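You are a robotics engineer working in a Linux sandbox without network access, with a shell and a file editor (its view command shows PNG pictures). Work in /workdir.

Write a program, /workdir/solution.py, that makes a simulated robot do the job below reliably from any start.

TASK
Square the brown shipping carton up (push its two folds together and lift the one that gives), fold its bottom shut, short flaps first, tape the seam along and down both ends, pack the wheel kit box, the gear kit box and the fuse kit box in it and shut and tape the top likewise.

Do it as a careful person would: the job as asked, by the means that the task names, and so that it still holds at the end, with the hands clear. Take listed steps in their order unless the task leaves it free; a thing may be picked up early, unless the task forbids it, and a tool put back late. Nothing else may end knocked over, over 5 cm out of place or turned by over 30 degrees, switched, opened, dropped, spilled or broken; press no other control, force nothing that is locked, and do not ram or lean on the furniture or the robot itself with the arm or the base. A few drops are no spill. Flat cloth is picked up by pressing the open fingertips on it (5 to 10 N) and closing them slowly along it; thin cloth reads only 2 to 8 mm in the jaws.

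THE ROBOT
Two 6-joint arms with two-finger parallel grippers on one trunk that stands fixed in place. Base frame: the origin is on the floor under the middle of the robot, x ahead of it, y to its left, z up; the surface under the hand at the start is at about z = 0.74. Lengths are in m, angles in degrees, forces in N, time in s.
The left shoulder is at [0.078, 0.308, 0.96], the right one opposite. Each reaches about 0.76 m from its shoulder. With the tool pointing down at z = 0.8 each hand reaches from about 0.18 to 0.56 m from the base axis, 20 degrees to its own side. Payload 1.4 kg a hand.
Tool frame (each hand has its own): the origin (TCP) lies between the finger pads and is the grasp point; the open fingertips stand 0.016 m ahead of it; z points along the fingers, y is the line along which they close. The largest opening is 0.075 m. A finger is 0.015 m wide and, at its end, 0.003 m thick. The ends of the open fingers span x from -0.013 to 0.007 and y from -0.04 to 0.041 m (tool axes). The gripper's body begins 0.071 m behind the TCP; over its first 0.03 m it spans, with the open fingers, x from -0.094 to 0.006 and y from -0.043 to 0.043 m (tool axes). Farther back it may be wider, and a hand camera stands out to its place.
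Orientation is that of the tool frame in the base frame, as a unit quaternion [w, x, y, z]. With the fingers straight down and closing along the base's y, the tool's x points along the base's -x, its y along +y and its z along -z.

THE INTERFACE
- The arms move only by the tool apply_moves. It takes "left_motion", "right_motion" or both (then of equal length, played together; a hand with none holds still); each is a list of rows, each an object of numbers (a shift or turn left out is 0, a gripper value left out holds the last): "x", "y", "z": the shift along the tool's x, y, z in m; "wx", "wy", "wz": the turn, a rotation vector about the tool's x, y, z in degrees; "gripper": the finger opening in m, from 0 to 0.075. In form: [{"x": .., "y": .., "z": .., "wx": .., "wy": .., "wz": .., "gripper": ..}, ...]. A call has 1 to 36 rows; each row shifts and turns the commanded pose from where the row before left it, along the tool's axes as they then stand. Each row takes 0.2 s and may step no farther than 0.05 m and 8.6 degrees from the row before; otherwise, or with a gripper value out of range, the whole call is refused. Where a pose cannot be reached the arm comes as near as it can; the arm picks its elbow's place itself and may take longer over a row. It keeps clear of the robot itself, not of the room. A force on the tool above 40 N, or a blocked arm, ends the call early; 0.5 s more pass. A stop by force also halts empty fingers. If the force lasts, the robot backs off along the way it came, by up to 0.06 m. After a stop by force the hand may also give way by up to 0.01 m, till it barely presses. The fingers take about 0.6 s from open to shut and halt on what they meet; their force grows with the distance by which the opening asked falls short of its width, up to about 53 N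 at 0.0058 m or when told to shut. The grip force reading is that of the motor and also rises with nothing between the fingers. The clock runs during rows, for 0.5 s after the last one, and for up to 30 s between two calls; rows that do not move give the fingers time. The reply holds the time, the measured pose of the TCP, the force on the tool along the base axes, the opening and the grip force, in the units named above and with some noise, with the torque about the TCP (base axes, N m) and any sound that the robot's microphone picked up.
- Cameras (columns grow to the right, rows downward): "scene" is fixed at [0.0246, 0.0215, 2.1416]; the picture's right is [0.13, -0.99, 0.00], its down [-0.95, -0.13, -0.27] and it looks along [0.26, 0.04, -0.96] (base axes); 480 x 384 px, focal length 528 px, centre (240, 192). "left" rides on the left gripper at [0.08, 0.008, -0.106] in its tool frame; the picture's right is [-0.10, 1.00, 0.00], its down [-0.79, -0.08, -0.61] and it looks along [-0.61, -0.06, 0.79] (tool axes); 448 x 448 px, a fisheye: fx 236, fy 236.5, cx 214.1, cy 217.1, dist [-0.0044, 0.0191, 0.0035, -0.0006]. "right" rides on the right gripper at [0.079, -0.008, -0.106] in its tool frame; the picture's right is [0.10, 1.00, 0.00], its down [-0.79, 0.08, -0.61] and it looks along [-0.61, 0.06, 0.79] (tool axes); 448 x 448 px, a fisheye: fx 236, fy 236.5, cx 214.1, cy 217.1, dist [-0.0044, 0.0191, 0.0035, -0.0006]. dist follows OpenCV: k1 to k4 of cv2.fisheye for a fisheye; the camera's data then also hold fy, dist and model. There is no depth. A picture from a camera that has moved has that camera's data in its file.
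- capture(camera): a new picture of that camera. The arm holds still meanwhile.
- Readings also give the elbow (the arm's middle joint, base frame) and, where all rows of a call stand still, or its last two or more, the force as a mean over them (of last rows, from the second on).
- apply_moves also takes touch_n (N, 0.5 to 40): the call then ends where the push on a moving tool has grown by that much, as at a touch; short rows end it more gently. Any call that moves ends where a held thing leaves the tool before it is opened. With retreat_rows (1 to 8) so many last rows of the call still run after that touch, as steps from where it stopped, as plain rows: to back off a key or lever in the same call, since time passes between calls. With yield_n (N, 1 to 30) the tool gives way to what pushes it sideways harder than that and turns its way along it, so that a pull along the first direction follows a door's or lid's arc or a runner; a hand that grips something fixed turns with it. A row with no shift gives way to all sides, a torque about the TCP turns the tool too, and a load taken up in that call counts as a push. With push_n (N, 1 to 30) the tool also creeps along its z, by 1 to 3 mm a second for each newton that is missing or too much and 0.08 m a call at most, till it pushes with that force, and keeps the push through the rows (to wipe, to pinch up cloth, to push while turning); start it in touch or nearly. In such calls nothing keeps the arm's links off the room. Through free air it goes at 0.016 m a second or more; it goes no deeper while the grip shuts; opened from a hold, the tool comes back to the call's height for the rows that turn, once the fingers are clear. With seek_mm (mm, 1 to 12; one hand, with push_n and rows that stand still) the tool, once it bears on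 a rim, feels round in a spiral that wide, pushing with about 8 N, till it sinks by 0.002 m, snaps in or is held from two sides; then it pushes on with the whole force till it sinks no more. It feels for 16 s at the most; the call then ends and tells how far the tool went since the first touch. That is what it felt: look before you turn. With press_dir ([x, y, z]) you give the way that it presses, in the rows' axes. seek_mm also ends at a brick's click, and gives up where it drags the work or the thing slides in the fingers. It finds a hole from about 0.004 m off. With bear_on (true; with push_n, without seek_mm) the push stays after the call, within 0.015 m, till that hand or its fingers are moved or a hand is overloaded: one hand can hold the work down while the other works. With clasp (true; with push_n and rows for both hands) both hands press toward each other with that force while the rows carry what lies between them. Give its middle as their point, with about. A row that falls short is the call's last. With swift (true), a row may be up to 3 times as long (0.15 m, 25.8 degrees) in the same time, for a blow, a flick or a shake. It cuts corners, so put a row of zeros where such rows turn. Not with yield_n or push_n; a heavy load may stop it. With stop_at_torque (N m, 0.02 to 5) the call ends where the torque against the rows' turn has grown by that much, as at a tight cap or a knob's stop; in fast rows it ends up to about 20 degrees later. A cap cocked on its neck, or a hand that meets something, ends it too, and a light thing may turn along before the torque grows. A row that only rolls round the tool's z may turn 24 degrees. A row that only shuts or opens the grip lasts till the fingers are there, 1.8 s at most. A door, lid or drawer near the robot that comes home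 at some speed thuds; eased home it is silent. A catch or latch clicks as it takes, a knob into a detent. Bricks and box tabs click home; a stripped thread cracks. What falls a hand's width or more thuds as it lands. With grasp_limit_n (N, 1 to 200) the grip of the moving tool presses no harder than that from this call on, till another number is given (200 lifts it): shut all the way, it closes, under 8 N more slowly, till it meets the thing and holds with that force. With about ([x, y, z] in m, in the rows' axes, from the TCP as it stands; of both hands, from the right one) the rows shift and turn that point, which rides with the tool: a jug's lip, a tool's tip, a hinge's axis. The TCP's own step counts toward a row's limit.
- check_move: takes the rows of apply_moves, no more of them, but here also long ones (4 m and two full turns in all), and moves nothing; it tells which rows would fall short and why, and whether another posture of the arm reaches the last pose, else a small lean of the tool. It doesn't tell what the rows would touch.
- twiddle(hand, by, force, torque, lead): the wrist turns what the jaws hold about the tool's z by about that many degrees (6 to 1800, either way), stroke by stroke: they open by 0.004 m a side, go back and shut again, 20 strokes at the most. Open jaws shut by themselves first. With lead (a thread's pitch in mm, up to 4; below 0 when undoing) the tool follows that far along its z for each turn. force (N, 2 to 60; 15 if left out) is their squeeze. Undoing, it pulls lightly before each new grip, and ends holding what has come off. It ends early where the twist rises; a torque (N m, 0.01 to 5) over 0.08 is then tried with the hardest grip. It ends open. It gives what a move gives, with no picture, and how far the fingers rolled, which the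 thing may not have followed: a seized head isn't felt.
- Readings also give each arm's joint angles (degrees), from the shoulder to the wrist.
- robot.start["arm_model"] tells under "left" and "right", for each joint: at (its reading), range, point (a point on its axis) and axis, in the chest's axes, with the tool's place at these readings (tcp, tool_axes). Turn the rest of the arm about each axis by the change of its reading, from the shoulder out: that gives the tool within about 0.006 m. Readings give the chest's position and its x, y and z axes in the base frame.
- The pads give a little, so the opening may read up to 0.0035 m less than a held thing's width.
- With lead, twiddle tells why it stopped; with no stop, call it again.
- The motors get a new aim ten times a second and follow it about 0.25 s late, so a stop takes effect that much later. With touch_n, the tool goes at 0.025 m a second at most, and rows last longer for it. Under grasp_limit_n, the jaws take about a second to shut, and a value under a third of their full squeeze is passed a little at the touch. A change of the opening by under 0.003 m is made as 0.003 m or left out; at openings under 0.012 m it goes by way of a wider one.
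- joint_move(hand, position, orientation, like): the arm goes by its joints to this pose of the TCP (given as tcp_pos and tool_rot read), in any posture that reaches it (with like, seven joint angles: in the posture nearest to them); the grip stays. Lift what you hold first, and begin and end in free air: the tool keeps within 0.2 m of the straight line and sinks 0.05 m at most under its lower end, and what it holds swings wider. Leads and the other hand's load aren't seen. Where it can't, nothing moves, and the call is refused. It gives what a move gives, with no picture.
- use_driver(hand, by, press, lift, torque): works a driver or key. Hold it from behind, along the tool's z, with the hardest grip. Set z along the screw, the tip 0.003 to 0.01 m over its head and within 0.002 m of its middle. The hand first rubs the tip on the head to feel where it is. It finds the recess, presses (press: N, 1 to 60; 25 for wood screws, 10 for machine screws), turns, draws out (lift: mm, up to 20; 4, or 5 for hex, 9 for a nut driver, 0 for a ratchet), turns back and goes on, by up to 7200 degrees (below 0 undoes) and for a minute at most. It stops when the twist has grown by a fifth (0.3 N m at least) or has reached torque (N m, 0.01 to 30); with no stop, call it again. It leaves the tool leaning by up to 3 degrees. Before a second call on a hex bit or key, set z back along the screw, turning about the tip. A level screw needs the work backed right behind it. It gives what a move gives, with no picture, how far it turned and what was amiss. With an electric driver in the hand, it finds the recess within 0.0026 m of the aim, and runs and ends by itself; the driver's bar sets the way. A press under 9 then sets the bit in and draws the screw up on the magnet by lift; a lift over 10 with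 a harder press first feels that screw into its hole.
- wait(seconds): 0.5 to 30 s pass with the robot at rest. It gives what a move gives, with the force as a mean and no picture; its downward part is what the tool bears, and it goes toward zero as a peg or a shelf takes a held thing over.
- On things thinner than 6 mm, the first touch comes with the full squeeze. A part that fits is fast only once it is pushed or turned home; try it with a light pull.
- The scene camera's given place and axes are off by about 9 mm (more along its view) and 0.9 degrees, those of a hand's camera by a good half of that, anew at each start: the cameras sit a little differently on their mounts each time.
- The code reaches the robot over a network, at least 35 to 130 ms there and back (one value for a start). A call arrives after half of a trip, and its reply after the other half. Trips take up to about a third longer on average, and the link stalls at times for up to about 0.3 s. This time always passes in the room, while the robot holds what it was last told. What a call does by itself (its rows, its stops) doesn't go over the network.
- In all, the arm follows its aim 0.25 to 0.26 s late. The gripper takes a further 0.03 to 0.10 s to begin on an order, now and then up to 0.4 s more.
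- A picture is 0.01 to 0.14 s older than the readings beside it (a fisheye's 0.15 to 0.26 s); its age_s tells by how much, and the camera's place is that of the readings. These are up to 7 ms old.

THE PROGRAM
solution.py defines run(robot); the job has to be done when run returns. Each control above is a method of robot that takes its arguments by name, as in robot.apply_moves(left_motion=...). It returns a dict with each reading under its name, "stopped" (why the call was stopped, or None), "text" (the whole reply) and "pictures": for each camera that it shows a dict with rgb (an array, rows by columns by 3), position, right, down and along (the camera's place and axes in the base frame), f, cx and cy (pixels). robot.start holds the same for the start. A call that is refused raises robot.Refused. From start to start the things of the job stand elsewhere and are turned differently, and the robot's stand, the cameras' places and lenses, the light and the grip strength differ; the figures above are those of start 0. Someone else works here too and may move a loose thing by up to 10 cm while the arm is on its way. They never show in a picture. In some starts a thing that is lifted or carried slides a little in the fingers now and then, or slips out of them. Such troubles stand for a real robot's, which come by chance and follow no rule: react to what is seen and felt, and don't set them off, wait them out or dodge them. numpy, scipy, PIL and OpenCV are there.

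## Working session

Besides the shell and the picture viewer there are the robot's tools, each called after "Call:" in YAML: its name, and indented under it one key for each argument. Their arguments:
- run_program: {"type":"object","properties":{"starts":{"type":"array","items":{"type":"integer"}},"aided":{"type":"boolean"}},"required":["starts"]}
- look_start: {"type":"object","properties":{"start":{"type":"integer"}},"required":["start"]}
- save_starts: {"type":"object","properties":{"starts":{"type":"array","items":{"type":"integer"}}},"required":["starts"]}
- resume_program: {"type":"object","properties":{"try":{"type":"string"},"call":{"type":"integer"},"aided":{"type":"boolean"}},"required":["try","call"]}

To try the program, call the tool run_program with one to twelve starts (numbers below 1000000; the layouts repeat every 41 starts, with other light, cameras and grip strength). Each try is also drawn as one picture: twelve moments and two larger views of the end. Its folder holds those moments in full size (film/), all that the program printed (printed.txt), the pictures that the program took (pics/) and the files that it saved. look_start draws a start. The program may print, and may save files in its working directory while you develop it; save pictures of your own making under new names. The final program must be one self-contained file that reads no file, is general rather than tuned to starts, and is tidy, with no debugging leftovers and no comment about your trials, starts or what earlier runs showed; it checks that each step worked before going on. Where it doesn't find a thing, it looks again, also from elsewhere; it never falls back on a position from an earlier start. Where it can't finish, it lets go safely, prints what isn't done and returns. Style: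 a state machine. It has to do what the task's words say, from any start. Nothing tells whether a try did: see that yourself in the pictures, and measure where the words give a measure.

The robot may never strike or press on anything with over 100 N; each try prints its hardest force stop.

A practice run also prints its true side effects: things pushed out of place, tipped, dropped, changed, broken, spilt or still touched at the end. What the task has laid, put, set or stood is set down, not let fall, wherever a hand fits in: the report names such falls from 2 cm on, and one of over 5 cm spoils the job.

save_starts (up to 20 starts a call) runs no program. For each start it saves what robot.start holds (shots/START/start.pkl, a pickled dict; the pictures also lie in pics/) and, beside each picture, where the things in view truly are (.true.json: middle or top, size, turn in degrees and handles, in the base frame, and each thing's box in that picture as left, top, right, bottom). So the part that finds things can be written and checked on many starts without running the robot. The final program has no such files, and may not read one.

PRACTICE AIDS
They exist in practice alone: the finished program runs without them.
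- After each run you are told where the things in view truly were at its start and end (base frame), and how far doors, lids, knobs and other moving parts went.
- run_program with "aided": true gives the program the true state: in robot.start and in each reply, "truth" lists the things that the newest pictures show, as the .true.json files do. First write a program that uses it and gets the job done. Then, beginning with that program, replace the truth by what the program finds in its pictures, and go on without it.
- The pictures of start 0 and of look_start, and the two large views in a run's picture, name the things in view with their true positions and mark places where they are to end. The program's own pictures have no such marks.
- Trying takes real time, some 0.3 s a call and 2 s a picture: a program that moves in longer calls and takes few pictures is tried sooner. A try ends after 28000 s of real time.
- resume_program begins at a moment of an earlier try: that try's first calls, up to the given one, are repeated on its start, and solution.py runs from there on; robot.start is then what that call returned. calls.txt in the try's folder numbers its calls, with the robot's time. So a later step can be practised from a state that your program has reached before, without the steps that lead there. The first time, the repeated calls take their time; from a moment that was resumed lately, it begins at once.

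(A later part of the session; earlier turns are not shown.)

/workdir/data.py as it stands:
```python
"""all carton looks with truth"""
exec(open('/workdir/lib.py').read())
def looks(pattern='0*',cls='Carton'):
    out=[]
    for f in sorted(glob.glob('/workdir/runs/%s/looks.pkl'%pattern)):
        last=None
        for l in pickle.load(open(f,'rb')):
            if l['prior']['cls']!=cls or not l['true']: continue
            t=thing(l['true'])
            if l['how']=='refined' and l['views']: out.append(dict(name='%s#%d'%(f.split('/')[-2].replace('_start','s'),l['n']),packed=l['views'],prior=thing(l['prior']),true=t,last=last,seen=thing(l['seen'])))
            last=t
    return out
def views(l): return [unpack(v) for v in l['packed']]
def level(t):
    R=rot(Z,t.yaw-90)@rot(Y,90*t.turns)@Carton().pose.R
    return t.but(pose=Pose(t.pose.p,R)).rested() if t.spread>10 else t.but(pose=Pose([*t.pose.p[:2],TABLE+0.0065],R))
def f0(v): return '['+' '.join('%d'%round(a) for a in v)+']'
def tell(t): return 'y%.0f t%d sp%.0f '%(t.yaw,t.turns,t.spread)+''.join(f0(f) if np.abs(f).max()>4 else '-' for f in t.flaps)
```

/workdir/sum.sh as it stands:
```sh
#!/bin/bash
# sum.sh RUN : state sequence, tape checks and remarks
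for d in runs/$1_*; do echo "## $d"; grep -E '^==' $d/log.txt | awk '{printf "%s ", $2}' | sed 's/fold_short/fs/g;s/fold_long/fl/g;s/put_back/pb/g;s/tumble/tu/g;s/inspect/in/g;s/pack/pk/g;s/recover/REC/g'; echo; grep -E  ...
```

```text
truly, parts that move: brown shipping carton left bottom flap turns from 90 (shut) to 0 (open) degrees: 0 at the start, 0 to 162.5 on the way, 89.7 at the end; brown shipping carton front bottom flap turns from 90 (shut) to 0 (open) degrees: 0 at the start, -0.8 to 90.5 on the way, 90 at the end; brown shipping carton left wall turns from 90 (shut) to 0 (open) degrees: 2 at the start, 2 to 135 on the way, 89.3 at the end; brown shipping carton back bottom flap turns from 90 (shut) to 0 (open) degrees: 0 at the start, -1.5 to 90.5 on the way, 90 at the end; brown shipping carton back wall turns from 90 (shut) to 0 (open) degrees: 178 at the start, 45 to 178 on the way, 90.7 at the end; brown shipping carton left top flap turns from 90 (shut) to 0 (open) degrees: 0 at the start, 0 to 146.3 on the way, 90.1 at the end; brown shipping carton front top flap turns from 90 (shut) to 0 (open) degrees: 0 at the start, -0.8 to 90.3 on the way, 90.3 at the end; brown shipping carton back top flap turns from 90 (shut) to 0 (open) degrees: 0 at the start, -1.6 to 90.3 on the way, 90.3 at the end

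start 87: the program ran to its end; ended at 1148 s after 510 calls; force stops 0; side effects: none; picture: runs/071_start87/film.png
truly, at the start (base frame, m): brown shipping carton middle [0.512, -0.102, 0.742], turned -81.0 degrees; wheel kit box middle [0.475, 0.235, 0.765], turned -90.0 degrees; brown shipping carton inside top [0.468, -0.108, 0.818], turned -81.0 degrees; gear kit box middle [0.567, 0.235, 0.768], turned -90.0 degrees; fuse kit box middle [0.387, 0.235, 0.762], turned -90.0 degrees; oak board middle [0.4, 0.49, 0.865], turned -90.0 degrees; battery lead middle [0.494, 0.673, 0.854], turned -90.0 degrees; brown shipping carton left bottom flap middle [0.423, -0.08, 0.748], turned to 0.0 degrees (shut 90.0, open 0.0); brown shipping carton front bottom flap middle [0.424, -0.115, 0.742], turned to 0.0 degrees (shut 90.0, open 0.0); battery lead middle [0.53, 0.673, 0.854], turned -90.0 degrees; sanding block middle [0.56, 0.45, 0.865], turned -90.0 degrees; brown shipping carton back bottom flap middle [0.447, -0.263, 0.751], turned to 0.0 degrees (shut 90.0, open 0.0); brown shipping carton left wall middle [0.507, -0.067, 0.748], turned to 2.0 degrees (shut 90.0, open 0.0); brown shipping carton back wall middle [0.535, -0.25, 0.751], turned to 178.0 degrees (shut 90.0, open 0.0); brown shipping carton left top flap middle [0.591, -0.054, 0.748], turned to 0.0 degrees (shut 90.0, open 0.0); brown shipping carton front top flap middle [0.6, -0.088, 0.742], turned to 0.0 degrees (shut 90.0, open 0.0)
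truly, at the end (base frame, m): brown shipping carton middle [0.501, -0.087, 0.792], turned -47.0 degrees; brown shipping carton left top flap middle [0.396, -0.086, 0.839], turned to 90.0 degrees (shut 90.0, open 0.0); brown shipping carton back top flap middle [0.418, -0.167, 0.843], turned to 90.3 degrees (shut 90.0, open 0.0); brown shipping carton front top flap middle [0.474, -0.113, 0.843], turned to 90.3 degrees (shut 90.0, open 0.0); brown shipping carton left wall middle [0.369, -0.058, 0.792], turned to 89.3 degrees (shut 90.0, open 0.0); brown shipping carton right top flap middle [0.496, -0.194, 0.839], turned to 90.0 degrees (shut 90.0, open 0.0); brown shipping carton back wall middle [0.39, -0.193, 0.792], turned to 90.7 degrees (shut 90.0, open 0.0); brown shipping carton right wall middle [0.522, -0.222, 0.792], turned to 89.3 degrees (shut 90.0, open 0.0); order board middle [0.475, 0.235, 0.744], turned -90.0 degrees; red tape gun middle [0.506, -0.469, 0.769], turned 17.0 degrees
truly, parts that move: brown shipping carton left bottom flap turns from 90 (shut) to 0 (open) degrees: 0 at the start, 0 to 162.6 on the way, 89.7 at the end; brown shipping carton front bottom flap turns from 90 (shut) to 0 (open) degrees: 0 at the start, 0 to 90.6 on the way, 90 at the end; brown shipping carton back bottom flap turns from 90 (shut) to 0 (open) degrees: 0 at the start, -3.8 to 90.6 on the way, 90 at the end; brown shipping carton left wall turns from 90 (shut) to 0 (open) degrees: 2 at the start, 2 to 135 on the way, 89.3 at the end; brown shipping carton back wall turns from 90 (shut) to 0 (open) degrees: 178 at the start, 45 to 178 on the way, 90.7 at the end; brown shipping carton left top flap turns from 90 (shut) to 0 (open) degrees: 0 at the start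, -1.1 to 146.3 on the way, 90 at the end; brown shipping carton front top flap turns from 90 (shut) to 0 (open) degrees: 0 at the start, -0.4 to 90.3 on the way, 90.3 at the end; brown shipping carton back top flap turns from 90 (shut) to 0 (open) degrees: 0 at the start, -1.6 to 90.3 on the way, 90.3 at the end
pack: the wheel kit box is no longer where it was

start 91: the program ran to its end; ended at 497 s after 217 calls; force stops 0; side effects: none; picture: runs/071_start91/film.png
truly, at the start (base frame, m): brown shipping carton middle [0.402, -0.155, 0.742], turned -96.0 degrees; wheel kit box middle [0.425, 0.185, 0.765], turned -90.0 degrees; brown shipping carton inside top [0.358, -0.15, 0.818], turned -96.0 degrees; gear kit box middle [0.517, 0.185, 0.768], turned -90.0 degrees; fuse kit box middle [0.337, 0.185, 0.762], turned -90.0 degrees; oak board middle [0.35, 0.44, 0.865], turned -90.0 degrees; brown shipping carton back bottom flap middle [0.299, -0.295, 0.751], turned to 0.0 degrees (shut 90.0, open 0.0); brown shipping carton back wall middle [0.388, -0.304, 0.751], turned to 178.0 degrees (shut 90.0, open 0.0); sanding block middle [0.51, 0.4, 0.865], turned -90.0 degrees; battery lead middle [0.444, 0.623, 0.854], turned -90.0 degrees; brown shipping carton front bottom flap middle [0.314, -0.146, 0.742], turned to 0.0 degrees (shut 90.0, open 0.0); brown shipping carton back top flap middle [0.476, -0.313, 0.751], turned to 0.0 degrees (shut 90.0, open 0.0); battery lead middle [0.48, 0.623, 0.854], turned -90.0 degrees; brown shipping carton left bottom flap middle [0.321, -0.112, 0.748], turned to 0.0 degrees (shut 90.0, open 0.0); brown shipping carton left wall middle [0.406, -0.12, 0.748], turned to 2.0 degrees (shut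 90.0, open 0.0); brown shipping carton front top flap middle [0.491, -0.163, 0.742], turned to 0.0 degrees (shut 90.0, open 0.0)
truly, at the end (base frame, m): brown shipping carton middle [0.367, -0.198, 0.866], turned -52.0 degrees; wheel kit box middle [0.425, 0.185, 0.765], turned -90.0 degrees; brown shipping carton inside top [0.428, -0.151, 0.911], turned -52.0 degrees; gear kit box middle [0.517, 0.185, 0.768], turned -90.0 degrees; fuse kit box middle [0.337, 0.185, 0.762], turned -90.0 degrees; brown shipping carton left bottom flap middle [0.382, -0.096, 0.908], turned to 98.2 degrees (shut 90.0, open 0.0); brown shipping carton front bottom flap middle [0.391, -0.179, 0.94], turned to 53.3 degrees (shut 90.0, open 0.0); brown shipping carton back bottom flap middle [0.468, -0.127, 0.94], turned to 53.4 degrees (shut 90.0, open 0.0); brown shipping carton left wall middle [0.36, -0.065, 0.866], turned to 87.4 degrees (shut 90.0, open 0.0); brown shipping carton back wall middle [0.492, -0.108, 0.866], turned to 92.6 degrees (shut 90.0, open 0.0); brown shipping carton right bottom flap middle [0.477, -0.21, 0.908], turned to 97.9 degrees (shut 90.0, open 0.0); brown shipping carton left top flap middle [0.361, -0.066, 0.782], turned to 1.0 degrees (shut 90.0, open 0.0); red tape gun middle [0.489, -0.556, 0.769], turned 18.0 degrees; brown shipping carton right wall middle [0.499, -0.241, 0.866], turned to 87.4 degrees (shut 90.0, open 0.0); brown shipping carton front top flap middle [0.368, -0.198, 0.778], turned to 0.4 degrees (shut 90.0, open 0.0); brown shipping carton back top flap middle [0.491, -0.108, 0.778], turned to 1.1 degrees (shut 90.0, open 0.0)
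truly, parts that move: brown shipping carton back bottom flap turns from 90 (shut) to 0 (open) degrees: 0 at the start, -2.7 to 90.5 on the way, 53.4 at the end; brown shipping carton back wall turns from 90 (shut) to 0 (open) degrees: 178 at the start, 45 to 178 on the way, 92.6 at the end; brown shipping carton front bottom flap turns from 90 (shut) to 0 (open) degrees: 0 at the start, 0 to 90.5 on the way, 53.3 at the end; brown shipping carton back top flap turns from 90 (shut) to 0 (open) degrees: 0 at the start, -0.7 to 1.3 on the way, 1.1 at the end; brown shipping carton left bottom flap turns from 90 (shut) to 0 (open) degrees: 0 at the start, 0 to 162.5 on the way, 98.2 at the end; brown shipping carton left wall turns from 90 (shut) to 0 (open) degrees: 2 at the start, 2 to 135 on the way, 87.4 at the end; brown shipping carton front top flap turns from 90 (shut) to 0 (open) degrees: 0 at the start, -1.2 to 4.6 on the way, 0.4 at the end; brown shipping carton left top flap turns from 90 (shut) to 0 (open) degrees: 0 at the start, 0 to 1 on the way, 1 at the end
tape: something is in the way of the tape gun
recover: something is in the way of the tape gun
recover: something is in the way of the tape gun
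recover: something is in the way of the tape gun
recover: something is in the way of the tape gun
recover: something is in the way of the tape gun
recover: something is in the way of the tape gun
recover: something is in the way of the tape gun
recover: something is in the way of the tape gun
recover: something is in the way of the tape gun
recover: something is in the way of the tape gun
recover: something is in the way of the tape gun
recover: stopped in row 3 (right hand): the held thing left the tool; the commanded pose is now the measured one
Not done: shutting and taping its bottom, packing the wheel kit box, packing the gear kit box, packing the fuse kit box, shutting and taping its top, putting the tape gun back

start 93: the program ran to its end; ended at 1185 s after 530 calls; force stops 0; side effects: none; picture: runs/071_start93/film.png
truly, at the start (base frame, m): brown shipping carton middle [0.438, -0.206, 0.742], turned -85.0 degrees; wheel kit box middle [0.475, 0.135, 0.765], turned -90.0 degrees; brown shipping carton inside top [0.393, -0.21, 0.818], turned -85.0 degrees; gear kit box middle [0.567, 0.135, 0.768], turned -90.0 degrees; fuse kit box middle [0.387, 0.135, 0.762], turned -90.0 degrees; oak board middle [0.4, 0.39, 0.865], turned -90.0 degrees; brown shipping carton left bottom flap middle [0.35, -0.178, 0.748], turned to 0.0 degrees (shut 90.0, open 0.0); brown shipping carton front bottom flap middle [0.349, -0.214, 0.742], turned to 0.0 degrees (shut 90.0, open 0.0); brown shipping carton left wall middle [0.435, -0.171, 0.748], turned to 2.0 degrees (shut 90.0, open 0.0); brown shipping carton back bottom flap middle [0.362, -0.363, 0.751], turned to 0.0 degrees (shut 90.0, open 0.0); brown shipping carton back wall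 middle [0.45, -0.355, 0.751], turned to 178.0 degrees (shut 90.0, open 0.0); brown shipping carton left top flap middle [0.519, -0.164, 0.748], turned to 0.0 degrees (shut 90.0, open 0.0); brown shipping carton front top flap middle [0.526, -0.199, 0.742], turned to 0.0 degrees (shut 90.0, open 0.0); battery lead middle [0.494, 0.573, 0.854], turned -90.0 degrees; sanding block middle [0.56, 0.35, 0.865], turned -90.0 degrees; brown shipping carton back top flap middle [0.539, -0.348, 0.751], turned to 0.0 degrees (shut 90.0, open 0.0)
truly, at the end (base frame, m): brown shipping carton middle [0.508, -0.086, 0.792], turned -48.0 degrees; brown shipping carton left top flap middle [0.402, -0.083, 0.839], turned to 90.0 degrees (shut 90.0, open 0.0); brown shipping carton back top flap middle [0.423, -0.165, 0.843], turned to 90.3 degrees (shut 90.0, open 0.0); brown shipping carton front top flap middle [0.48, -0.112, 0.843], turned to 90.3 degrees (shut 90.0, open 0.0); brown shipping carton left wall middle [0.377, -0.055, 0.792], turned to 89.3 degrees (shut 90.0, open 0.0); brown shipping carton right top flap middle [0.5, -0.193, 0.839], turned to 90.0 degrees (shut 90.0, open 0.0); brown shipping carton back wall middle [0.395, -0.19, 0.792], turned to 90.7 degrees (shut 90.0, open 0.0); brown shipping carton right wall middle [0.526, -0.222, 0.792], turned to 89.3 degrees (shut 90.0, open 0.0); order board middle [0.475, 0.135, 0.744], turned -90.0 degrees; carton leaflet middle [0.751, -0.044, 0.873], turned -90.0 degrees; oak board middle [0.4, 0.39, 0.865], turned -90.0 degrees; sanding block middle [0.56, 0.35, 0.865], turned -90.0 degrees
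truly, parts that move: brown shipping carton left bottom flap turns from 90 (shut) to 0 (open) degrees: 0 at the start, 0 to 162.5 on the way, 89.8 at the end; brown shipping carton front bottom flap turns from 90 (shut) to 0 (open) degrees: 0 at the start, -0.3 to 90.5 on the way, 90 at the end; brown shipping carton left wall turns from 90 (shut) to 0 (open) degrees: 2 at the start, 2 to 135 on the way, 89.3 at the end; brown shipping carton back bottom flap turns from 90 (shut) to 0 (open) degrees: 0 at the start, -4.9 to 90.6 on the way, 90 at the end; brown shipping carton back wall turns from 90 (shut) to 0 (open) degrees: 178 at the start, 45 to 178 on the way, 90.7 at the end; brown shipping carton left top flap turns from 90 (shut) to 0 (open) degrees: 0 at the start, 0 to 146.2 on the way, 90 at the end; brown shipping carton front top flap turns from 90 (shut) to 0 (open) degrees: 0 at the start, -0.3 to 90.3 on the way, 90.3 at the end; brown shipping carton back top flap turns from 90 (shut) to 0 (open) degrees: 0 at the start, -1.6 to 90.3 on the way, 90.3 at the end
pack: stopped in row 6 (right hand): the held thing left the tool; the commanded pose is now the measured one
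pack: the gear kit box is no longer where it was

start 95: the program ran to its end; ended at 1216 s after 552 calls; force stops 0; side effects: none; picture: runs/071_start95/film.png
truly, at the start (base frame, m): brown shipping carton middle [0.521, -0.167, 0.742], turned -91.0 degrees; wheel kit box middle [0.525, 0.185, 0.765], turned -90.0 degrees; brown shipping carton inside top [0.476, -0.166, 0.818], turned -91.0 degrees; gear kit box middle [0.617, 0.185, 0.768], turned -90.0 degrees; fuse kit box middle [0.437, 0.185, 0.762], turned -90.0 degrees; oak board middle [0.45, 0.44, 0.865], turned -90.0 degrees; battery lead middle [0.544, 0.623, 0.854], turned -90.0 degrees; battery lead middle [0.58, 0.623, 0.854], turned -90.0 degrees; brown shipping carton left bottom flap middle [0.437, -0.13, 0.748], turned to 0.0 degrees (shut 90.0, open 0.0); brown shipping carton front bottom flap middle [0.432, -0.165, 0.742], turned to 0.0 degrees (shut 90.0, open 0.0); sanding block middle [0.61, 0.4, 0.865], turned -90.0 degrees; brown shipping carton left wall middle [0.521, -0.132, 0.748], turned to 2.0 degrees (shut 90.0, open 0.0); brown shipping carton back bottom flap middle [0.43, -0.315, 0.751], turned to 0.0 degrees (shut 90.0, open 0.0); brown shipping carton back wall middle [0.519, -0.317, 0.751], turned to 178.0 degrees (shut 90.0, open 0.0); brown shipping carton left top flap middle [0.606, -0.133, 0.748], turned to 0.0 degrees (shut 90.0, open 0.0); brown shipping carton front top flap middle [0.61, -0.168, 0.742], turned to 0.0 degrees (shut 90.0, open 0.0)
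truly, at the end (base frame, m): brown shipping carton middle [0.498, -0.094, 0.792], turned -48.0 degrees; brown shipping carton left top flap middle [0.393, -0.09, 0.839], turned to 90.0 degrees (shut 90.0, open 0.0); brown shipping carton back top flap middle [0.413, -0.172, 0.843], turned to 90.3 degrees (shut 90.0, open 0.0); brown shipping carton front top flap middle [0.47, -0.119, 0.843], turned to 90.3 degrees (shut 90.0, open 0.0); brown shipping carton left wall middle [0.367, -0.062, 0.792], turned to 89.3 degrees (shut 90.0, open 0.0); brown shipping carton right top flap middle [0.49, -0.201, 0.839], turned to 90.0 degrees (shut 90.0, open 0.0); brown shipping carton back wall middle [0.385, -0.197, 0.792], turned to 90.7 degrees (shut 90.0, open 0.0); brown shipping carton right wall middle [0.516, -0.229, 0.792], turned to 89.3 degrees (shut 90.0, open 0.0); order board middle [0.525, 0.185, 0.744], turned -90.0 degrees
truly, parts that move: brown shipping carton left bottom flap turns from 90 (shut) to 0 (open) degrees: 0 at the start, 0 to 162.9 on the way, 89.7 at the end; brown shipping carton front bottom flap turns from 90 (shut) to 0 (open) degrees: 0 at the start, -2.2 to 90.5 on the way, 90 at the end; brown shipping carton left wall turns from 90 (shut) to 0 (open) degrees: 2 at the start, 2 to 135 on the way, 89.3 at the end; brown shipping carton back bottom flap turns from 90 (shut) to 0 (open) degrees: 0 at the start, -2.7 to 90.5 on the way, 90 at the end; brown shipping carton back wall turns from 90 (shut) to 0 (open) degrees: 178 at the start, 45 to 178 on the way, 90.7 at the end; brown shipping carton left top flap turns from 90 (shut) to 0 (open) degrees: 0 at the start, 0 to 146.3 on the way, 90 at the end; brown shipping carton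 front top flap turns from 90 (shut) to 0 (open) degrees: 0 at the start, -0.9 to 90.3 on the way, 90.3 at the end; brown shipping carton back top flap turns from 90 (shut) to 0 (open) degrees: 0 at the start, -1.5 to 90.3 on the way, 90.3 at the end
tape: stopped in row 7 (right hand): the held thing left the tool; the commanded pose is now the measured one

start 99: the program ran to its end; ended at 1663 s after 702 calls; force stops 0; side effects: none; picture: runs/071_start99/film.png
truly, at the start (base frame, m): brown shipping carton middle [0.485, -0.179, 0.742], turned -81.0 degrees; wheel kit box middle [0.475, 0.185, 0.765], turned -90.0 degrees; brown shipping carton inside top [0.441, -0.186, 0.818], turned -81.0 degrees; gear kit box middle [0.567, 0.185, 0.768], turned -90.0 degrees; fuse kit box middle [0.387, 0.185, 0.762], turned -90.0 degrees; oak board middle [0.4, 0.44, 0.865], turned -90.0 degrees; battery lead middle [0.494, 0.623, 0.854], turned -90.0 degrees; battery lead middle [0.53, 0.623, 0.854], turned -90.0 degrees; sanding block middle [0.56, 0.4, 0.865], turned -90.0 degrees; brown shipping carton left bottom flap middle [0.395, -0.157, 0.748], turned to 0.0 degrees (shut 90.0, open 0.0); brown shipping carton front bottom flap middle [0.397, -0.193, 0.742], turned to 0.0 degrees (shut 90.0, open 0.0); brown shipping carton left wall middle [0.479, -0.144, 0.748], turned to 2.0 degrees (shut 90.0, open 0.0); brown shipping carton back bottom flap middle [0.421, -0.341, 0.751], turned to 0.0 degrees (shut 90.0, open 0.0); heat gun switch middle [0.71, 0.58, 0.9], turned to -7.0 degrees (shut -7.0, open 7.0); brown shipping carton back wall middle [0.508, -0.327, 0.751], turned to 178.0 degrees (shut 90.0, open 0.0); wax tin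 middle [0.7, 0.39, 0.862], turned -90.0 degrees
truly, at the end (base frame, m): brown shipping carton middle [0.466, -0.029, 0.792], turned -59.0 degrees; brown shipping carton left top flap middle [0.363, -0.006, 0.839], turned to 90.0 degrees (shut 90.0, open 0.0); brown shipping carton back top flap middle [0.368, -0.09, 0.843], turned to 90.3 degrees (shut 90.0, open 0.0); brown shipping carton front top flap middle [0.433, -0.048, 0.843], turned to 90.3 degrees (shut 90.0, open 0.0); brown shipping carton right top flap middle [0.438, -0.132, 0.839], turned to 90.0 degrees (shut 90.0, open 0.0); brown shipping carton left wall middle [0.343, 0.027, 0.792], turned to 89.3 degrees (shut 90.0, open 0.0); brown shipping carton back wall middle [0.335, -0.109, 0.792], turned to 90.7 degrees (shut 90.0, open 0.0); brown shipping carton right wall middle [0.458, -0.165, 0.792], turned to 89.3 degrees (shut 90.0, open 0.0); order board middle [0.476, 0.186, 0.744], turned -90.0 degrees; oak board middle [0.4, 0.44, 0.865], turned -90.0 degrees
truly, parts that move: brown shipping carton left bottom flap turns from 90 (shut) to 0 (open) degrees: 0 at the start, 0 to 162.4 on the way, 89.7 at the end; brown shipping carton front bottom flap turns from 90 (shut) to 0 (open) degrees: 0 at the start, -0.6 to 90.5 on the way, 90 at the end; brown shipping carton left wall turns from 90 (shut) to 0 (open) degrees: 2 at the start, 2 to 135 on the way, 89.3 at the end; brown shipping carton back bottom flap turns from 90 (shut) to 0 (open) degrees: 0 at the start, -0.4 to 90.5 on the way, 90 at the end; heat gun switch turns from -7 (shut) to 7 (open) degrees: -7 at the start, -7 to -7 on the way, -7 at the end; brown shipping carton back wall turns from 90 (shut) to 0 (open)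 degrees: 178 at the start, 45 to 178 on the way, 90.7 at the end; brown shipping carton back top flap turns from 90 (shut) to 0 (open) degrees: 0 at the start, -1.2 to 90.3 on the way, 90.3 at the end; brown shipping carton front top flap turns from 90 (shut) to 0 (open) degrees: 0 at the start, -1.4 to 90.3 on the way, 90.3 at the end
pack: the gear kit box is no longer where it was
Not done: covering all of the top seam and its ends with tape

start 102: the program ran to its end; ended at 1321 s after 563 calls; force stops 0; side effects: none; picture: runs/071_start102/film.png
truly, at the start (base frame, m): brown shipping carton middle [0.486, -0.192, 0.742], turned -89.0 degrees; wheel kit box middle [0.475, 0.185, 0.765], turned -90.0 degrees; brown shipping carton inside top [0.441, -0.193, 0.818], turned -89.0 degrees; gear kit box middle [0.567, 0.185, 0.768], turned -90.0 degrees; fuse kit box middle [0.387, 0.185, 0.762], turned -90.0 degrees; oak board middle [0.4, 0.44, 0.865], turned -90.0 degrees; brown shipping carton front bottom flap middle [0.397, -0.194, 0.742], turned to 0.0 degrees (shut 90.0, open 0.0); battery lead middle [0.494, 0.623, 0.854], turned -90.0 degrees; brown shipping carton left bottom flap middle [0.4, -0.159, 0.748], turned to 0.0 degrees (shut 90.0, open 0.0); brown shipping carton back bottom flap middle [0.401, -0.344, 0.751], turned to 0.0 degrees (shut 90.0, open 0.0); battery lead middle [0.53, 0.623, 0.854], turned -90.0 degrees; sanding block middle [0.56, 0.4, 0.865], turned -90.0 degrees; brown shipping carton left wall middle [0.485, -0.157, 0.748], turned to 2.0 degrees (shut 90.0, open 0.0); brown shipping carton back wall middle [0.49, -0.342, 0.751], turned to 178.0 degrees (shut 90.0, open 0.0); brown shipping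 carton left top flap middle [0.57, -0.155, 0.748], turned to 0.0 degrees (shut 90.0, open 0.0); brown shipping carton front top flap middle [0.575, -0.19, 0.742], turned to 0.0 degrees (shut 90.0, open 0.0)
truly, at the end (base frame, m): brown shipping carton middle [0.505, -0.099, 0.792], turned -50.0 degrees; brown shipping carton left top flap middle [0.4, -0.093, 0.839], turned to 90.0 degrees (shut 90.0, open 0.0); brown shipping carton back top flap middle [0.418, -0.175, 0.843], turned to 90.3 degrees (shut 90.0, open 0.0); brown shipping carton front top flap middle [0.476, -0.124, 0.843], turned to 90.3 degrees (shut 90.0, open 0.0); brown shipping carton left wall middle [0.375, -0.064, 0.792], turned to 89.1 degrees (shut 90.0, open 0.0); brown shipping carton right top flap middle [0.494, -0.206, 0.839], turned to 90.0 degrees (shut 90.0, open 0.0); brown shipping carton back wall middle [0.389, -0.2, 0.792], turned to 90.9 degrees (shut 90.0, open 0.0); brown shipping carton right wall middle [0.519, -0.235, 0.792], turned to 89.1 degrees (shut 90.0, open 0.0); order board middle [0.475, 0.185, 0.744], turned -90.0 degrees; carton leaflet middle [0.749, 0.04, 0.873], turned -88.0 degrees
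truly, parts that move: brown shipping carton front bottom flap turns from 90 (shut) to 0 (open) degrees: 0 at the start, 0 to 90.5 on the way, 90 at the end; brown shipping carton left bottom flap turns from 90 (shut) to 0 (open) degrees: 0 at the start, 0 to 163.3 on the way, 89.7 at the end; brown shipping carton back bottom flap turns from 90 (shut) to 0 (open) degrees: 0 at the start, 0 to 90.5 on the way, 90 at the end; brown shipping carton left wall turns from 90 (shut) to 0 (open) degrees: 2 at the start, 2 to 135 on the way, 89.1 at the end; brown shipping carton back wall turns from 90 (shut) to 0 (open) degrees: 178 at the start, 45 to 178 on the way, 90.9 at the end; brown shipping carton left top flap turns from 90 (shut) to 0 (open) degrees: 0 at the start, 0 to 146.2 on the way, 90 at the end; brown shipping carton front top flap turns from 90 (shut) to 0 (open) degrees: 0 at the start, -1.6 to 90.3 on the way, 90.3 at the end; brown shipping carton back top flap turns from 90 (shut) to 0 (open) degrees: 0 at the start, -1.5 to 90.3 on the way, 90.3 at the end
pack: the wheel kit box is no longer where it was
```

```bash
cd /workdir; export OMP_NUM_THREADS=1; ./sum.sh 071 | cut -c1-170 | grep -v 'not to be seen\|recover: something'; timeout 500 python3 t_tape3.py '071*'
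```

```text
## runs/071_start102
survey lay lay open open square tu fs fs fs fs fl fl fl fl fl tape in pb pb tu tu tu pk pk pk REC pk pk pk pk pk pk pk fs fs fs fs fl fl fl fl tape in pb pb end 
  tape [0] rrrrrrrrrrrrrs
!! pack: the wheel kit box is no longer where it was
   >> #511 rsnap, rrip
   >> #520 rrrsnap, rip
  tape [0] rsrrrrrrrrrrrrrsrrs
## runs/071_start121
survey lay open square tu fs fs fs fl fl fl fl tape in pb pb tu tu tu pk pk pk pk pk pk pk fs fs fs fs fl fl fl fl tape in fl tape in pb pb end 
  tape [0] rrrrrrrrrrrrs
   >> #449 rsnap, rrip
   >> #458 rrrsnap, rip
  tape [2] rsrrrrrrrrrrrrrsrs
   >> #498 rsnap, rrip
   >> #507 rrrsnap, rip
  tape [0] rsrrrrrrrrrrrrsrs
## runs/071_start142
survey lay open square tu fs fs fs fl fl fl fl fl tape in pb pb tu tu tu pk pk pk pk pk REC pk REC pk pk pk fs fs fs fs fl fl fl fl tape in pb pb end 
  tape [0] rrrrrrrrrrrrs
!! pack: something is in the way of the gear kit box
!! pack: something is in the way of the gear kit box
   >> #508 rsnap, rrip
   >> #517 rrrsnap, rip
  tape [0] rsrrrrrrrrrrrrsrs
## runs/071_start64
survey lay open square tu fs fs fs fl fl fl fl tape in pb pb tu tu tu pk pk pk pk pk pk fs fs fs fs fl fl fl fl tape in pb pb end 
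  tape [0] rrrrrrrrrrrrs
   >> #438 rsnap, rrip
   >> #447 rrrsnap, rip
  tape [0] rsrrrrrrrrrrrrrsrs
## runs/071_start80
survey lay open square tu fs fs fs fl fl fl fl tape in pb pb tu tu tu pk pk pk pk pk pk pk fs fs fs fs fl fl fl fl tape in pb pb end 
  tape [0] rrrrrrrrrrrrrs
   >> #454 rsnap, rsnap, rrip
  tape [0] rsrsrrrrrrrrrrrrrrs
## runs/071_start83
survey lay open square tu fs fs fs fl fl fl fl fl tape REC in pb REC pb REC pb REC pb REC pb REC pb REC pb REC pb REC give_up REC end 
   >> #191 stopped in row 1 (right hand): the held thing left the tool; the commanded pose is now the measured one
!! tape: stopped in row 1 (right hand): the held thing left the tool; the commanded pose is now the measured one
  tape [0] rrrrrrrrrrrrs
!! Not done: packing the wheel kit box, packing the gear kit box, packing the fuse kit box, shutting and taping its top, putting the tape gun back
## runs/071_start86
survey lay lay open square tu fs fs fs fl fl fl fl tape in pb pb tu tu tu pk pk pk pk pk pk fs fs fs fs fl fl fl fl tape in pb pb end 
  tape [0] rrrrrrrrrrrrs
   >> #447 rsnap, rrip
   >> #456 rrrsnap, rip
  tape [0] rsrrrrrrrrrrrrrsrs
## runs/071_start87
survey lay open square tu fs fs fs fl fl fl fl tape in pb pb tu tu tu pk pk REC pk pk pk pk pk pk fs fs fs fs fl fl fl fl tape in pb pb end 
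  tape [0] rrrrrrrrrrrrs
!! pack: the wheel kit box is no longer where it was
   >> #458 rsnap, rrip
   >> #467 rrrsnap, rip
  tape [0] rsrrrrrrrrrrrrsrs
## runs/071_start91
survey lay open square tu fs fs fs fl fl fl fl fl tape REC REC REC REC REC REC REC REC REC REC REC REC give_up REC end 
!! tape: something is in the way of the tape gun
   >> #214 thud | stopped in row 3 (right hand): the held thing left the tool; the commanded pose is now the measured one
!! recover: stopped in row 3 (right hand): the held thing left the tool; the commanded pose is now the measured one
!! Not done: shutting and taping its bottom, packing the wheel kit box, packing the gear kit box, packing the fuse kit box, shutting and taping its top, putting the tape 
## runs/071_start93
survey lay open square tu fs fs fs fl fl fl fl tape in pb pb tu tu tu pk pk pk REC pk pk pk REC pk pk pk pk fs fs fs fs fl fl fl fl tape in pb pb end 
  tape [0] rrrrrrrrrrrrrs
   >> #270 stopped in row 6 (right hand): the held thing left the tool; the commanded pose is now the measured one
!! pack: stopped in row 6 (right hand): the held thing left the tool; the commanded pose is now the measured one
!! pack: the gear kit box is no longer where it was
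   >> #478 rsnap, rrrip
   >> #487 rrrsnap, rip
  tape [0] rsrrrrrrrrrrrrrsrs
## runs/071_start95
survey lay lay open square tu fs fs fs fl fl fl fl tape REC fl fl tape in pb pb tu tu tu pk pk pk pk pk pk pk fs fs fs fs fl fl fl fl tape in pb pb end 
   >> #166 stopped in row 7 (right hand): the held thing left the tool; the commanded pose is now the measured one
!! tape: stopped in row 7 (right hand): the held thing left the tool; the commanded pose is now the measured one
  tape [0] rrrrrrrrrrrrs
   >> #338 left hand out of reach, approached as far as the arm can: row 1 (row 1: the arm can't take that pose from this posture; short by 0.0 m and 3.0 degrees)
   >> #500 rsnap, rrip
   >> #509 rrrsnap, rip
  tape [0] rsrrrrrrrrrrrrsrs
## runs/071_start99
survey lay lay open square tu fs fs fs fl fl fl fl tape in fl fl tape in pb pb tu tu tu pk pk pk pk REC pk pk pk pk fs fs fs fs fl fl fl fl tape in fl fl tape in fl fl ta
  tape [7] rrs
  tape [0] rrrrrrrrrrrrrs
!! pack: the gear kit box is no longer where it was
   >> #526 rsnap, rip
   >> #543 snap, rip
  tape [5] rsrrsrrrsrrrrs
   >> #588 rsnap, rip
   >> #605 snap, rip
  tape [5] rsrrsrrsrrrrs
   >> #650 rsnap, rip
  tape [5] rsrrsrrrsrs
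!! Not done: covering all of the top seam and its ends with tape
```

View /workdir/v/a.png

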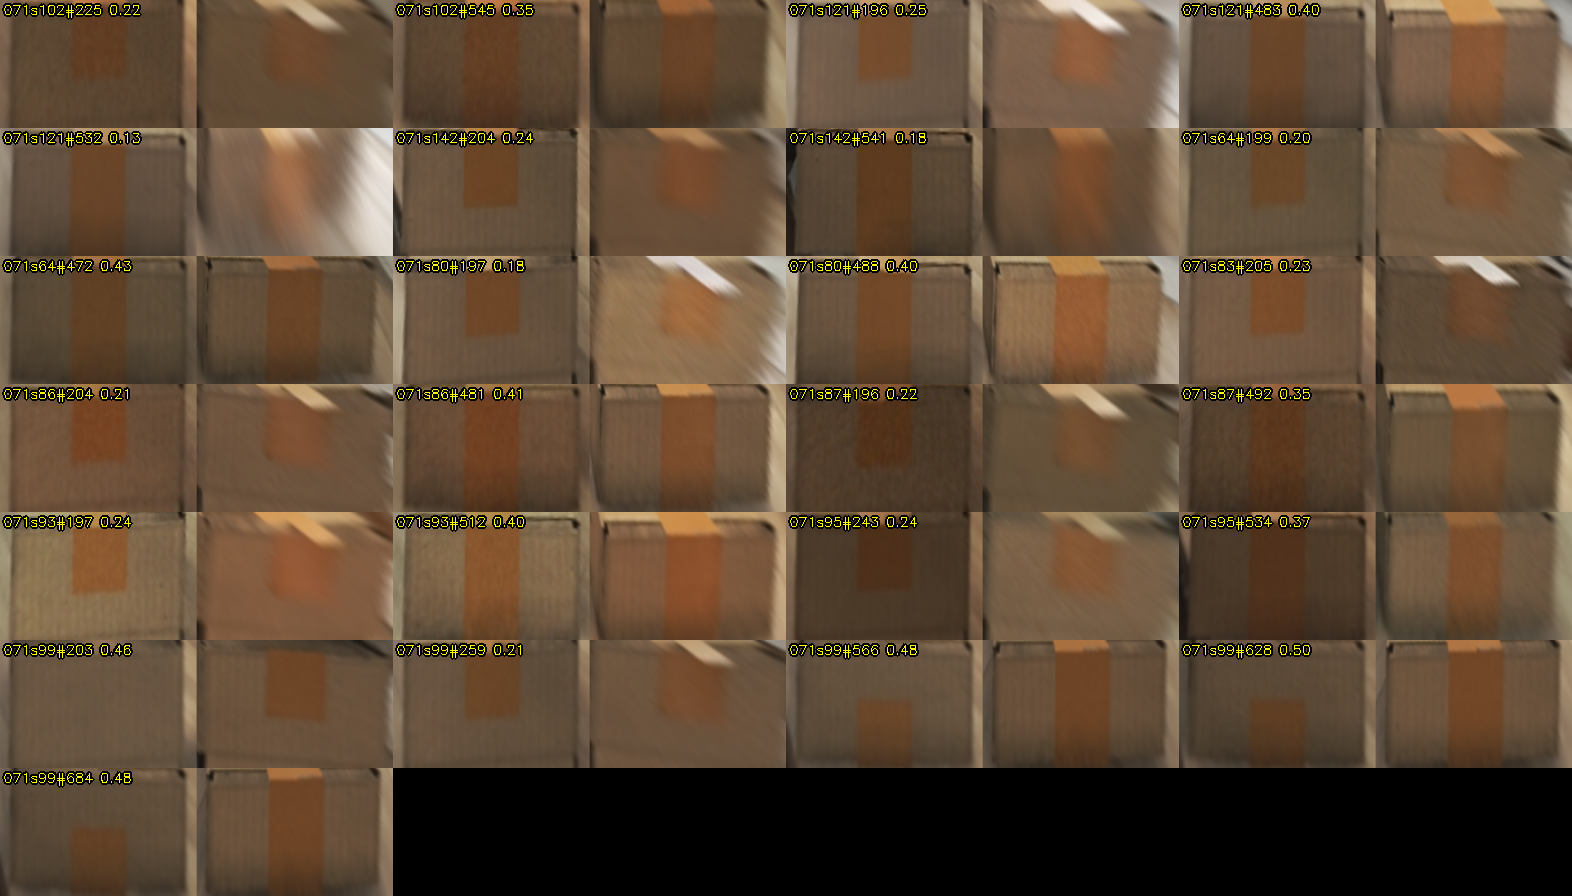

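```bash
cd /workdir && sed -n '/== tape #/,$p' runs/071_start91/log.txt | sed 's/^ *\. //;s/^ *//' | cut -c1-150 | head -32; echo ......; sed -n '/== tape #/,$p' runs/071_start83/log.txt | sed 's/^ *\. //;s/^ *//' | cut -c1-150 | grep -v views_of | sed -n '8,60p'
```

```text
== tape #141 t340
#142 hold_shut:1 l p[0.403 -0.110 0.997] e[-9 3 -6] er[2 1 -2] F[2 -1 1] ff[0 0 0] g70
#143 hold_shut:2 l p[0.411 -0.115 0.921] e[-1 -2 -4] er[0 0 1] F[0 0 14] ff[0 0 10] g69
#144 hold_shut:3 l p[0.410 -0.116 0.919] e[-2 -3 2] er[0 0 1] F[-2 2 21] ff[0 0 14] g52
#145 views_of:1 r p[0.469 -0.499 0.957] e[-9 0 1] er[0 1 0] F[-6 4 -4] ff[0 0 0] g74
r tap [0.494 -0.517 0.765] y8 e[6 -2] 0 fit0.75
#147 take:2 r p[0.451 -0.541 0.824] e[-6 3 0] er[1 1 -2] F[0 0 2] ff[0 0 0] g74
#148 take:3 r p[0.457 -0.546 0.810] e[1 -2 1] er[0 -1 0] F[1 -1 2] ff[0 0 0] g74
c tap [0.494 -0.517 0.765] y8 e[3 -2] -1 fit0.72
#150 take:7 r p[0.454 -0.543 0.751] e[1 -1 2] er[0 -1 0] F[0 0 2] ff[0 0 0] g74
#152 move_gun:3 r p[0.432 -0.516 0.779] e[22 -11 18] er[-2 -5 -1] F[5 -5 0] ff[0 0 -4] g21
#153 put:3 r p[0.432 -0.515 0.779] e[22 -10 20] er[-2 -5 0] F[4 -5 4] ff[0 0 -4] g21
#154 put:4 r p[0.434 -0.515 0.778] e[24 -10 29] er[-2 -6 0] F[0 -2 16] ff[0 0 2] g21
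!! tape: something is in the way of the tape gun
== recover #154 t367
#155 withdraw:6 l p[0.395 -0.095 0.963] e[0 -3 -5] er[0 0 1] F[0 1 -4] ff[0 0 0] g52
#156 withdraw:6 r p[0.400 -0.507 0.895] e[-4 1 -14] er[1 1 1] F[1 1 -6] ff[0 0 0] g21
#157 recover:13 r p[0.401 -0.508 0.972] e[-4 0 -13] er[1 2 1] F[0 1 -8] ff[0 0 0] g21
#158 recover:14 r p[0.451 -0.543 0.956] e[-2 -1 7] er[-1 0 1] F[-8 6 -8] ff[0 0 -4] g21
#159 put:3 r p[0.457 -0.547 0.778] e[4 -5 18] er[-1 -2 -1] F[0 0 2] ff[0 0 -4] g21
#160 put:4 r p[0.458 -0.548 0.777] e[5 -6 28] er[-1 -2 -1] F[-6 4 14] ff[0 0 2] g21
!! recover: something is in the way of the tape gun
== recover #160 t380
#161 withdraw:6 l p[0.379 -0.075 1.006] e[1 -3 -2] er[0 0 1] F[-2 1 -4] ff[0 0 0] g52
#162 withdraw:6 r p[0.439 -0.541 0.887] e[-7 2 -21] er[1 3 1] F[0 1 -6] ff[0 0 0] g21
#163 recover:13 r p[0.441 -0.542 0.967] e[-5 1 -17] er[1 3 1] F[1 0 -7] ff[0 0 0] g21
#164 recover:14 r p[0.450 -0.544 0.957] e[-3 -2 8] er[-1 0 0] F[0 -1 -2] ff[0 0 -4] g21
#165 put:3 r p[0.453 -0.544 0.776] e[0 -2 17] er[0 -1 -1] F[-1 0 2] ff[0 0 -4] g21
#166 put:4 r p[0.454 -0.543 0.777] e[2 -1 28] er[0 -1 -1] F[2 -1 15] ff[0 0 2] g21
!! recover: something is in the way of the tape gun
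== recover #166 t392
#167 withdraw:6 r p[0.437 -0.541 0.885] e[-9 2 -23] er[1 3 1] F[-2 2 -7] ff[0 0 0] g21
......
c tap [0.514 -0.517 0.765] y12 e[-1 -4] -0 fit0.62
#150 take:7 r p[0.473 -0.545 0.751] e[3 2 2] er[0 -1 0] F[2 0 1] ff[0 0 0] g75
#152 move_gun:3 r p[0.411 -0.495 0.761] e[-1 3 0] er[0 1 0] F[5 -4 -6] ff[0 0 -4] g22
#153 put:3 r p[0.414 -0.497 0.761] e[2 1 1] er[-1 0 0] F[3 -3 -4] ff[0 0 -4] g22
#154 put:4 r p[0.415 -0.497 0.756] e[2 1 6] er[-1 0 1] F[-3 -1 7] ff[0 0 2] g22
#156 put:11 r p[0.417 -0.500 0.784] e[5 -2 0] er[-1 0 1] F[-1 0 -3] ff[0 0 0] g58
#157 put:12 r p[0.419 -0.500 0.827] e[7 -2 3] er[-1 -1 1] F[-1 0 -2] ff[0 0 0] g58
r tap [0.442 -0.455 0.765] y32 e[3 -2] 1 fit0.74
#160 take:2 r p[0.416 -0.493 0.824] e[0 2 -1] er[0 0 1] F[5 -4 -1] ff[0 0 0] g75
#161 take:3 r p[0.419 -0.495 0.812] e[3 0 2] er[0 0 0] F[0 0 2] ff[0 0 0] g75
c tap [0.442 -0.455 0.765] y32 e[4 -2] 0 fit0.79
#163 take:7 r p[0.417 -0.495 0.753] e[0 0 3] er[0 0 0] F[0 1 4] ff[0 0 0] g75
#165 tape:10 r p[0.418 -0.466 0.953] e[1 0 3] er[-1 0 0] F[-1 0 -6] ff[0 0 -4] g22
#166 tape:4 r p[0.585 -0.293 1.197] e[-6 5 7] er[0 1 0] F[-8 3 -10] ff[0 0 -4] g22
slip [0 0 -5]
#168 tape:7 r p[0.586 -0.300 1.028] e[0 1 1] er[0 1 0] F[8 -4 -2] ff[0 0 -4] g22
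>> #169 rrip
#169 tape:8 r p[0.558 -0.265 1.102] e[0 2 2] er[0 0 0] F[8 -4 2] ff[0 0 -4] g22
roller tape:8 true [0 -108 77] est [-7 -109 62] axis [-1 1] car [-1 1 -1] -0
>> #171 rrrip
#171 tape:12 r p[0.471 -0.160 1.105] e[3 -1 -4] er[-1 0 0] F[5 -1 5] ff[0 0 4] g22
roller tape:12 true [1 -42 65] est [-7 -46 56] axis [1 1] car [-1 1 -1] -0
#173 tape:14 l p[0.412 -0.117 0.941] e[0 -3 -2] er[0 0 1] F[0 0 -3] ff[0 0 0] g52
#174 tape:15 l p[0.472 -0.018 0.955] e[6 3 1] er[1 -1 1] F[-8 2 -2] ff[0 0 0] g0
#175 tape:16 l p[0.426 -0.046 0.917] e[-8 2 0] er[0 2 -1] F[-2 4 23] ff[0 0 16] g0
>> #176 rrrrip
#176 tape:17 r p[0.301 0.028 1.033] e[1 -4 -5] er[-2 0 -1] F[0 -6 2] ff[0 0 4] g22
roller tape:17 true [-8 78 66] est [-16 73 60] axis [1 2] car [-2 1 -1] -0
>> #178 rrrip
#178 tape:18 r p[0.284 0.057 0.981] e[3 1 1] er[-1 -1 -1] F[-4 9 -3] ff[-4 5 -4] g22
roller tape:18 true [3 126 -2] est [-6 118 -9] axis [3 1] car [1 -6 -1] 3
#180 tape:22 r p[0.293 0.046 0.995] e[2 1 2] er[-1 -1 0] F[-2 4 -7] ff[-3 4 -4] g22
#181 tape:22 r p[0.301 0.038 1.003] e[3 0 2] er[-1 -1 -1] F[-3 4 -8] ff[-3 4 -4] g22
#182 tape:22 r p[0.308 0.031 1.010] e[2 1 2] er[-1 -1 0] F[-3 4 -7] ff[-3 4 -4] g22
>> #183 snap
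#183 tape:22 r p[0.314 0.023 1.016] e[1 2 1] er[-2 -1 0] F[-5 5 -6] ff[-3 4 -4] g22
#184 tape:23 r p[0.273 0.066 1.004] e[-4 4 -2] er[0 1 1] F[-1 -7 -6] ff[0 0 -4] g22
#185 tape:24 l p[0.435 -0.047 0.958] e[1 1 -1] er[0 0 0] F[0 1 -4] ff[0 0 0] g0
#186 tape:25 l p[0.309 0.420 1.019] e[4 0 4] er[0 -1 0] F[2 1 3] ff[0 0 0] g0
#187 tape:26 r p[0.585 -0.300 1.197] e[-2 2 6] er[-1 0 -1] F[-7 3 -12] ff[0 0 -4] g22
#188 tape:12 r p[0.417 -0.464 0.950] e[0 1 0] er[-1 0 1] F[6 -5 -3] ff[0 0 -4] g22
roller tape:12 true [-64 -274 96] est [-43 -283 93] axis [1 57] car [1 -8 -1] 3
#190 tape:13 r p[0.421 -0.494 0.832] e[4 2 12] er[0 -2 0] F[1 0 2] ff[0 0 -4] g12
>> #191 stopped in row 1 (right hand): the held thing left the tool; the commanded pose is now the measured one
#191 put:3 r p[0.431 -0.493 0.839] e[14 2 79] er[0 -5 1] F[0 0 0] ff[0 0 -4] g0
!! tape: stopped in row 1 (right hand): the held thing left the tool; the commanded pose is now the measured one
== recover #191 t456
#192 withdraw:6 r p[0.420 -0.503 0.964] e[2 -2 -2] er[0 0 0] F[1 0 -3] ff[0 0 0] g0
r car [0.445 -0.152 0.862] y133 t1 sp88 [99 90 98 90]- e[1 0] -1 s0 f[-9 -13 2 14] fit0.41
== inspect #198 t470
r car [0.445 -0.152 0.862] y133 t1 sp88 [99 90 98 90]- e[0 1] -0 s1 f[-9 0 -8 -1] fit0.40
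tape [0] rrrrrrrrrrrrs
== put_back #205 t485
```

```bash
cd /workdir && export OMP_NUM_THREADS=1; ls runs/071_start83/film runs/071_start83 | head -40 | tr '\n' ' '; grep -A3 '== put_back #205' runs/071_start83/log.txt | cut -c1-150; grep ' tap ' runs/071_start83/log.txt | tail -7 | cut -c1-120;  sed -n '/== tape #/,$p' runs/071_start95/log.txt | sed 's/^ *\. //;s/^ *//' | cut -c1-150 | grep -v views_of | sed -n '14,32p'; ls runs/071_start83/pics | tail -32 | head -12 | tr '\n' ' '
```

```text
runs/071_start83: calls.txt ck_102.pkl ck_105.pkl ck_117.pkl ck_120.pkl ck_131.pkl ck_134.pkl ck_138.pkl ck_141.pkl ck_191.pkl ck_194.pkl ck_198.pkl ck_205.pkl ck_211.pkl ck_214.pkl ck_220.pkl ck_223.pkl ck_229.pkl ck_232.pkl ck_238.pkl ck_24.pkl ck_241.pkl ck_247.pkl ck_250.pkl ck_256.pkl ck_259.pkl ck_265.pkl ck_268.pkl ck_27.pkl ck_274.pkl ck_277.pkl ck_30.pkl ck_33.pkl ck_40.pkl ck_43.pkl ck_50.pkl ck_53.pkl ck_59.pkl ck_62.pkl == put_back #205 t485
  . #206 views_of:1 r p[0.451 -0.446 0.962] e[3 -4 5] er[-1 -2 0] F[-5 2 -1] ff[0 0 0] g75
  r tap [0.449 -0.512 0.782] y46 tilt90 e[-15 40] -4 fit0.10
  f tap [0.449 -0.512 0.782] y46 tilt90 e[-30 -48] 1 fit0.13
  c tap [0.449 -0.512 0.782] y46 tilt90 e[-37 -47] -3 fit0.16
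  r tap [0.449 -0.512 0.782] y46 tilt90 e[-12 50] -5 fit0.09
  f tap [0.449 -0.512 0.782] y46 tilt90 e[-44 -54] -3 fit0.13
  c tap [0.449 -0.512 0.782] y46 tilt90 e[-40 -56] -1 fit0.14
  r tap [0.449 -0.512 0.782] y46 tilt90 e[-14 44] -2 fit0.09
  f tap [0.449 -0.512 0.782] y46 tilt90 e[-43 -50] -4 fit0.11
  c tap [0.449 -0.512 0.782] y46 tilt90 e[-44 -50] -4 fit0.11
#158 put:12 r p[0.441 -0.512 0.822] e[4 -2 -2] er[-1 -1 1] F[0 0 -2] ff[0 0 0] g58
r tap [0.466 -0.470 0.765] y34 e[3 2] 1 fit0.67
#161 take:2 r p[0.438 -0.506 0.820] e[-3 1 -5] er[0 0 1] F[5 -4 -1] ff[0 0 0] g75
#162 take:3 r p[0.439 -0.506 0.810] e[-2 1 0] er[0 0 0] F[1 0 2] ff[0 0 0] g75
c tap [0.466 -0.470 0.765] y34 e[2 2] 0 fit0.72
#164 take:7 r p[0.439 -0.507 0.749] e[-1 0 -1] er[0 0 -1] F[1 0 3] ff[0 0 0] g75
>> #166 stopped in row 7 (right hand): the held thing left the tool; the commanded pose is now the measured one
#166 tape:10 r p[0.452 -0.495 0.889] e[12 -18 -61] er[2 -4 0] F[1 -1 0] ff[0 0 -4] g0
!! tape: stopped in row 7 (right hand): the held thing left the tool; the commanded pose is now the measured one
== recover #166 t367
#167 withdraw:6 l p[0.378 -0.098 0.957] e[0 2 -11] er[1 1 0] F[-1 2 -3] ff[0 0 0] g52
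#168 withdraw:6 r p[0.442 -0.505 0.965] e[2 -1 -1] er[0 0 0] F[1 1 -3] ff[0 0 0] g0
r car [0.429 -0.146 0.862] y133 t1 sp87 [98 53 98 53]- e[2 2] -0 s-1 f[5 -6 9 2] fit0.40
== fold_long #174 t382
#175 shift:18 l p[0.298 -0.059 0.991] e[-2 0 -1] er[1 0 -2] F[4 -6 3] ff[0 0 0] g0
#175 shift:18 r p[0.506 -0.282 0.990] e[0 -1 -2] er[-1 0 0] F[-8 3 -5] ff[0 0 0] g0
#176 shift:19 l p[0.306 -0.065 0.861] e[-4 5 -2] er[1 1 0] F[-1 -2 2] ff[0 0 0] g0
#176 shift:19 r p[0.495 -0.268 0.861] e[0 1 -1] er[0 0 0] F[-3 0 0] ff[0 0 0] g0
#177 shift:20 l p[0.326 -0.060 0.861] e[-1 -1 -2] er[0 0 -1] F[4 -6 -1] ff[0 0 0] g0
288_right.json 288_right.png 291_right.json 291_right.png 293_right.json 293_right.png 295_right.json 295_right.png 297_left.json 297_left.png 298_right.json 298_right.png 
```

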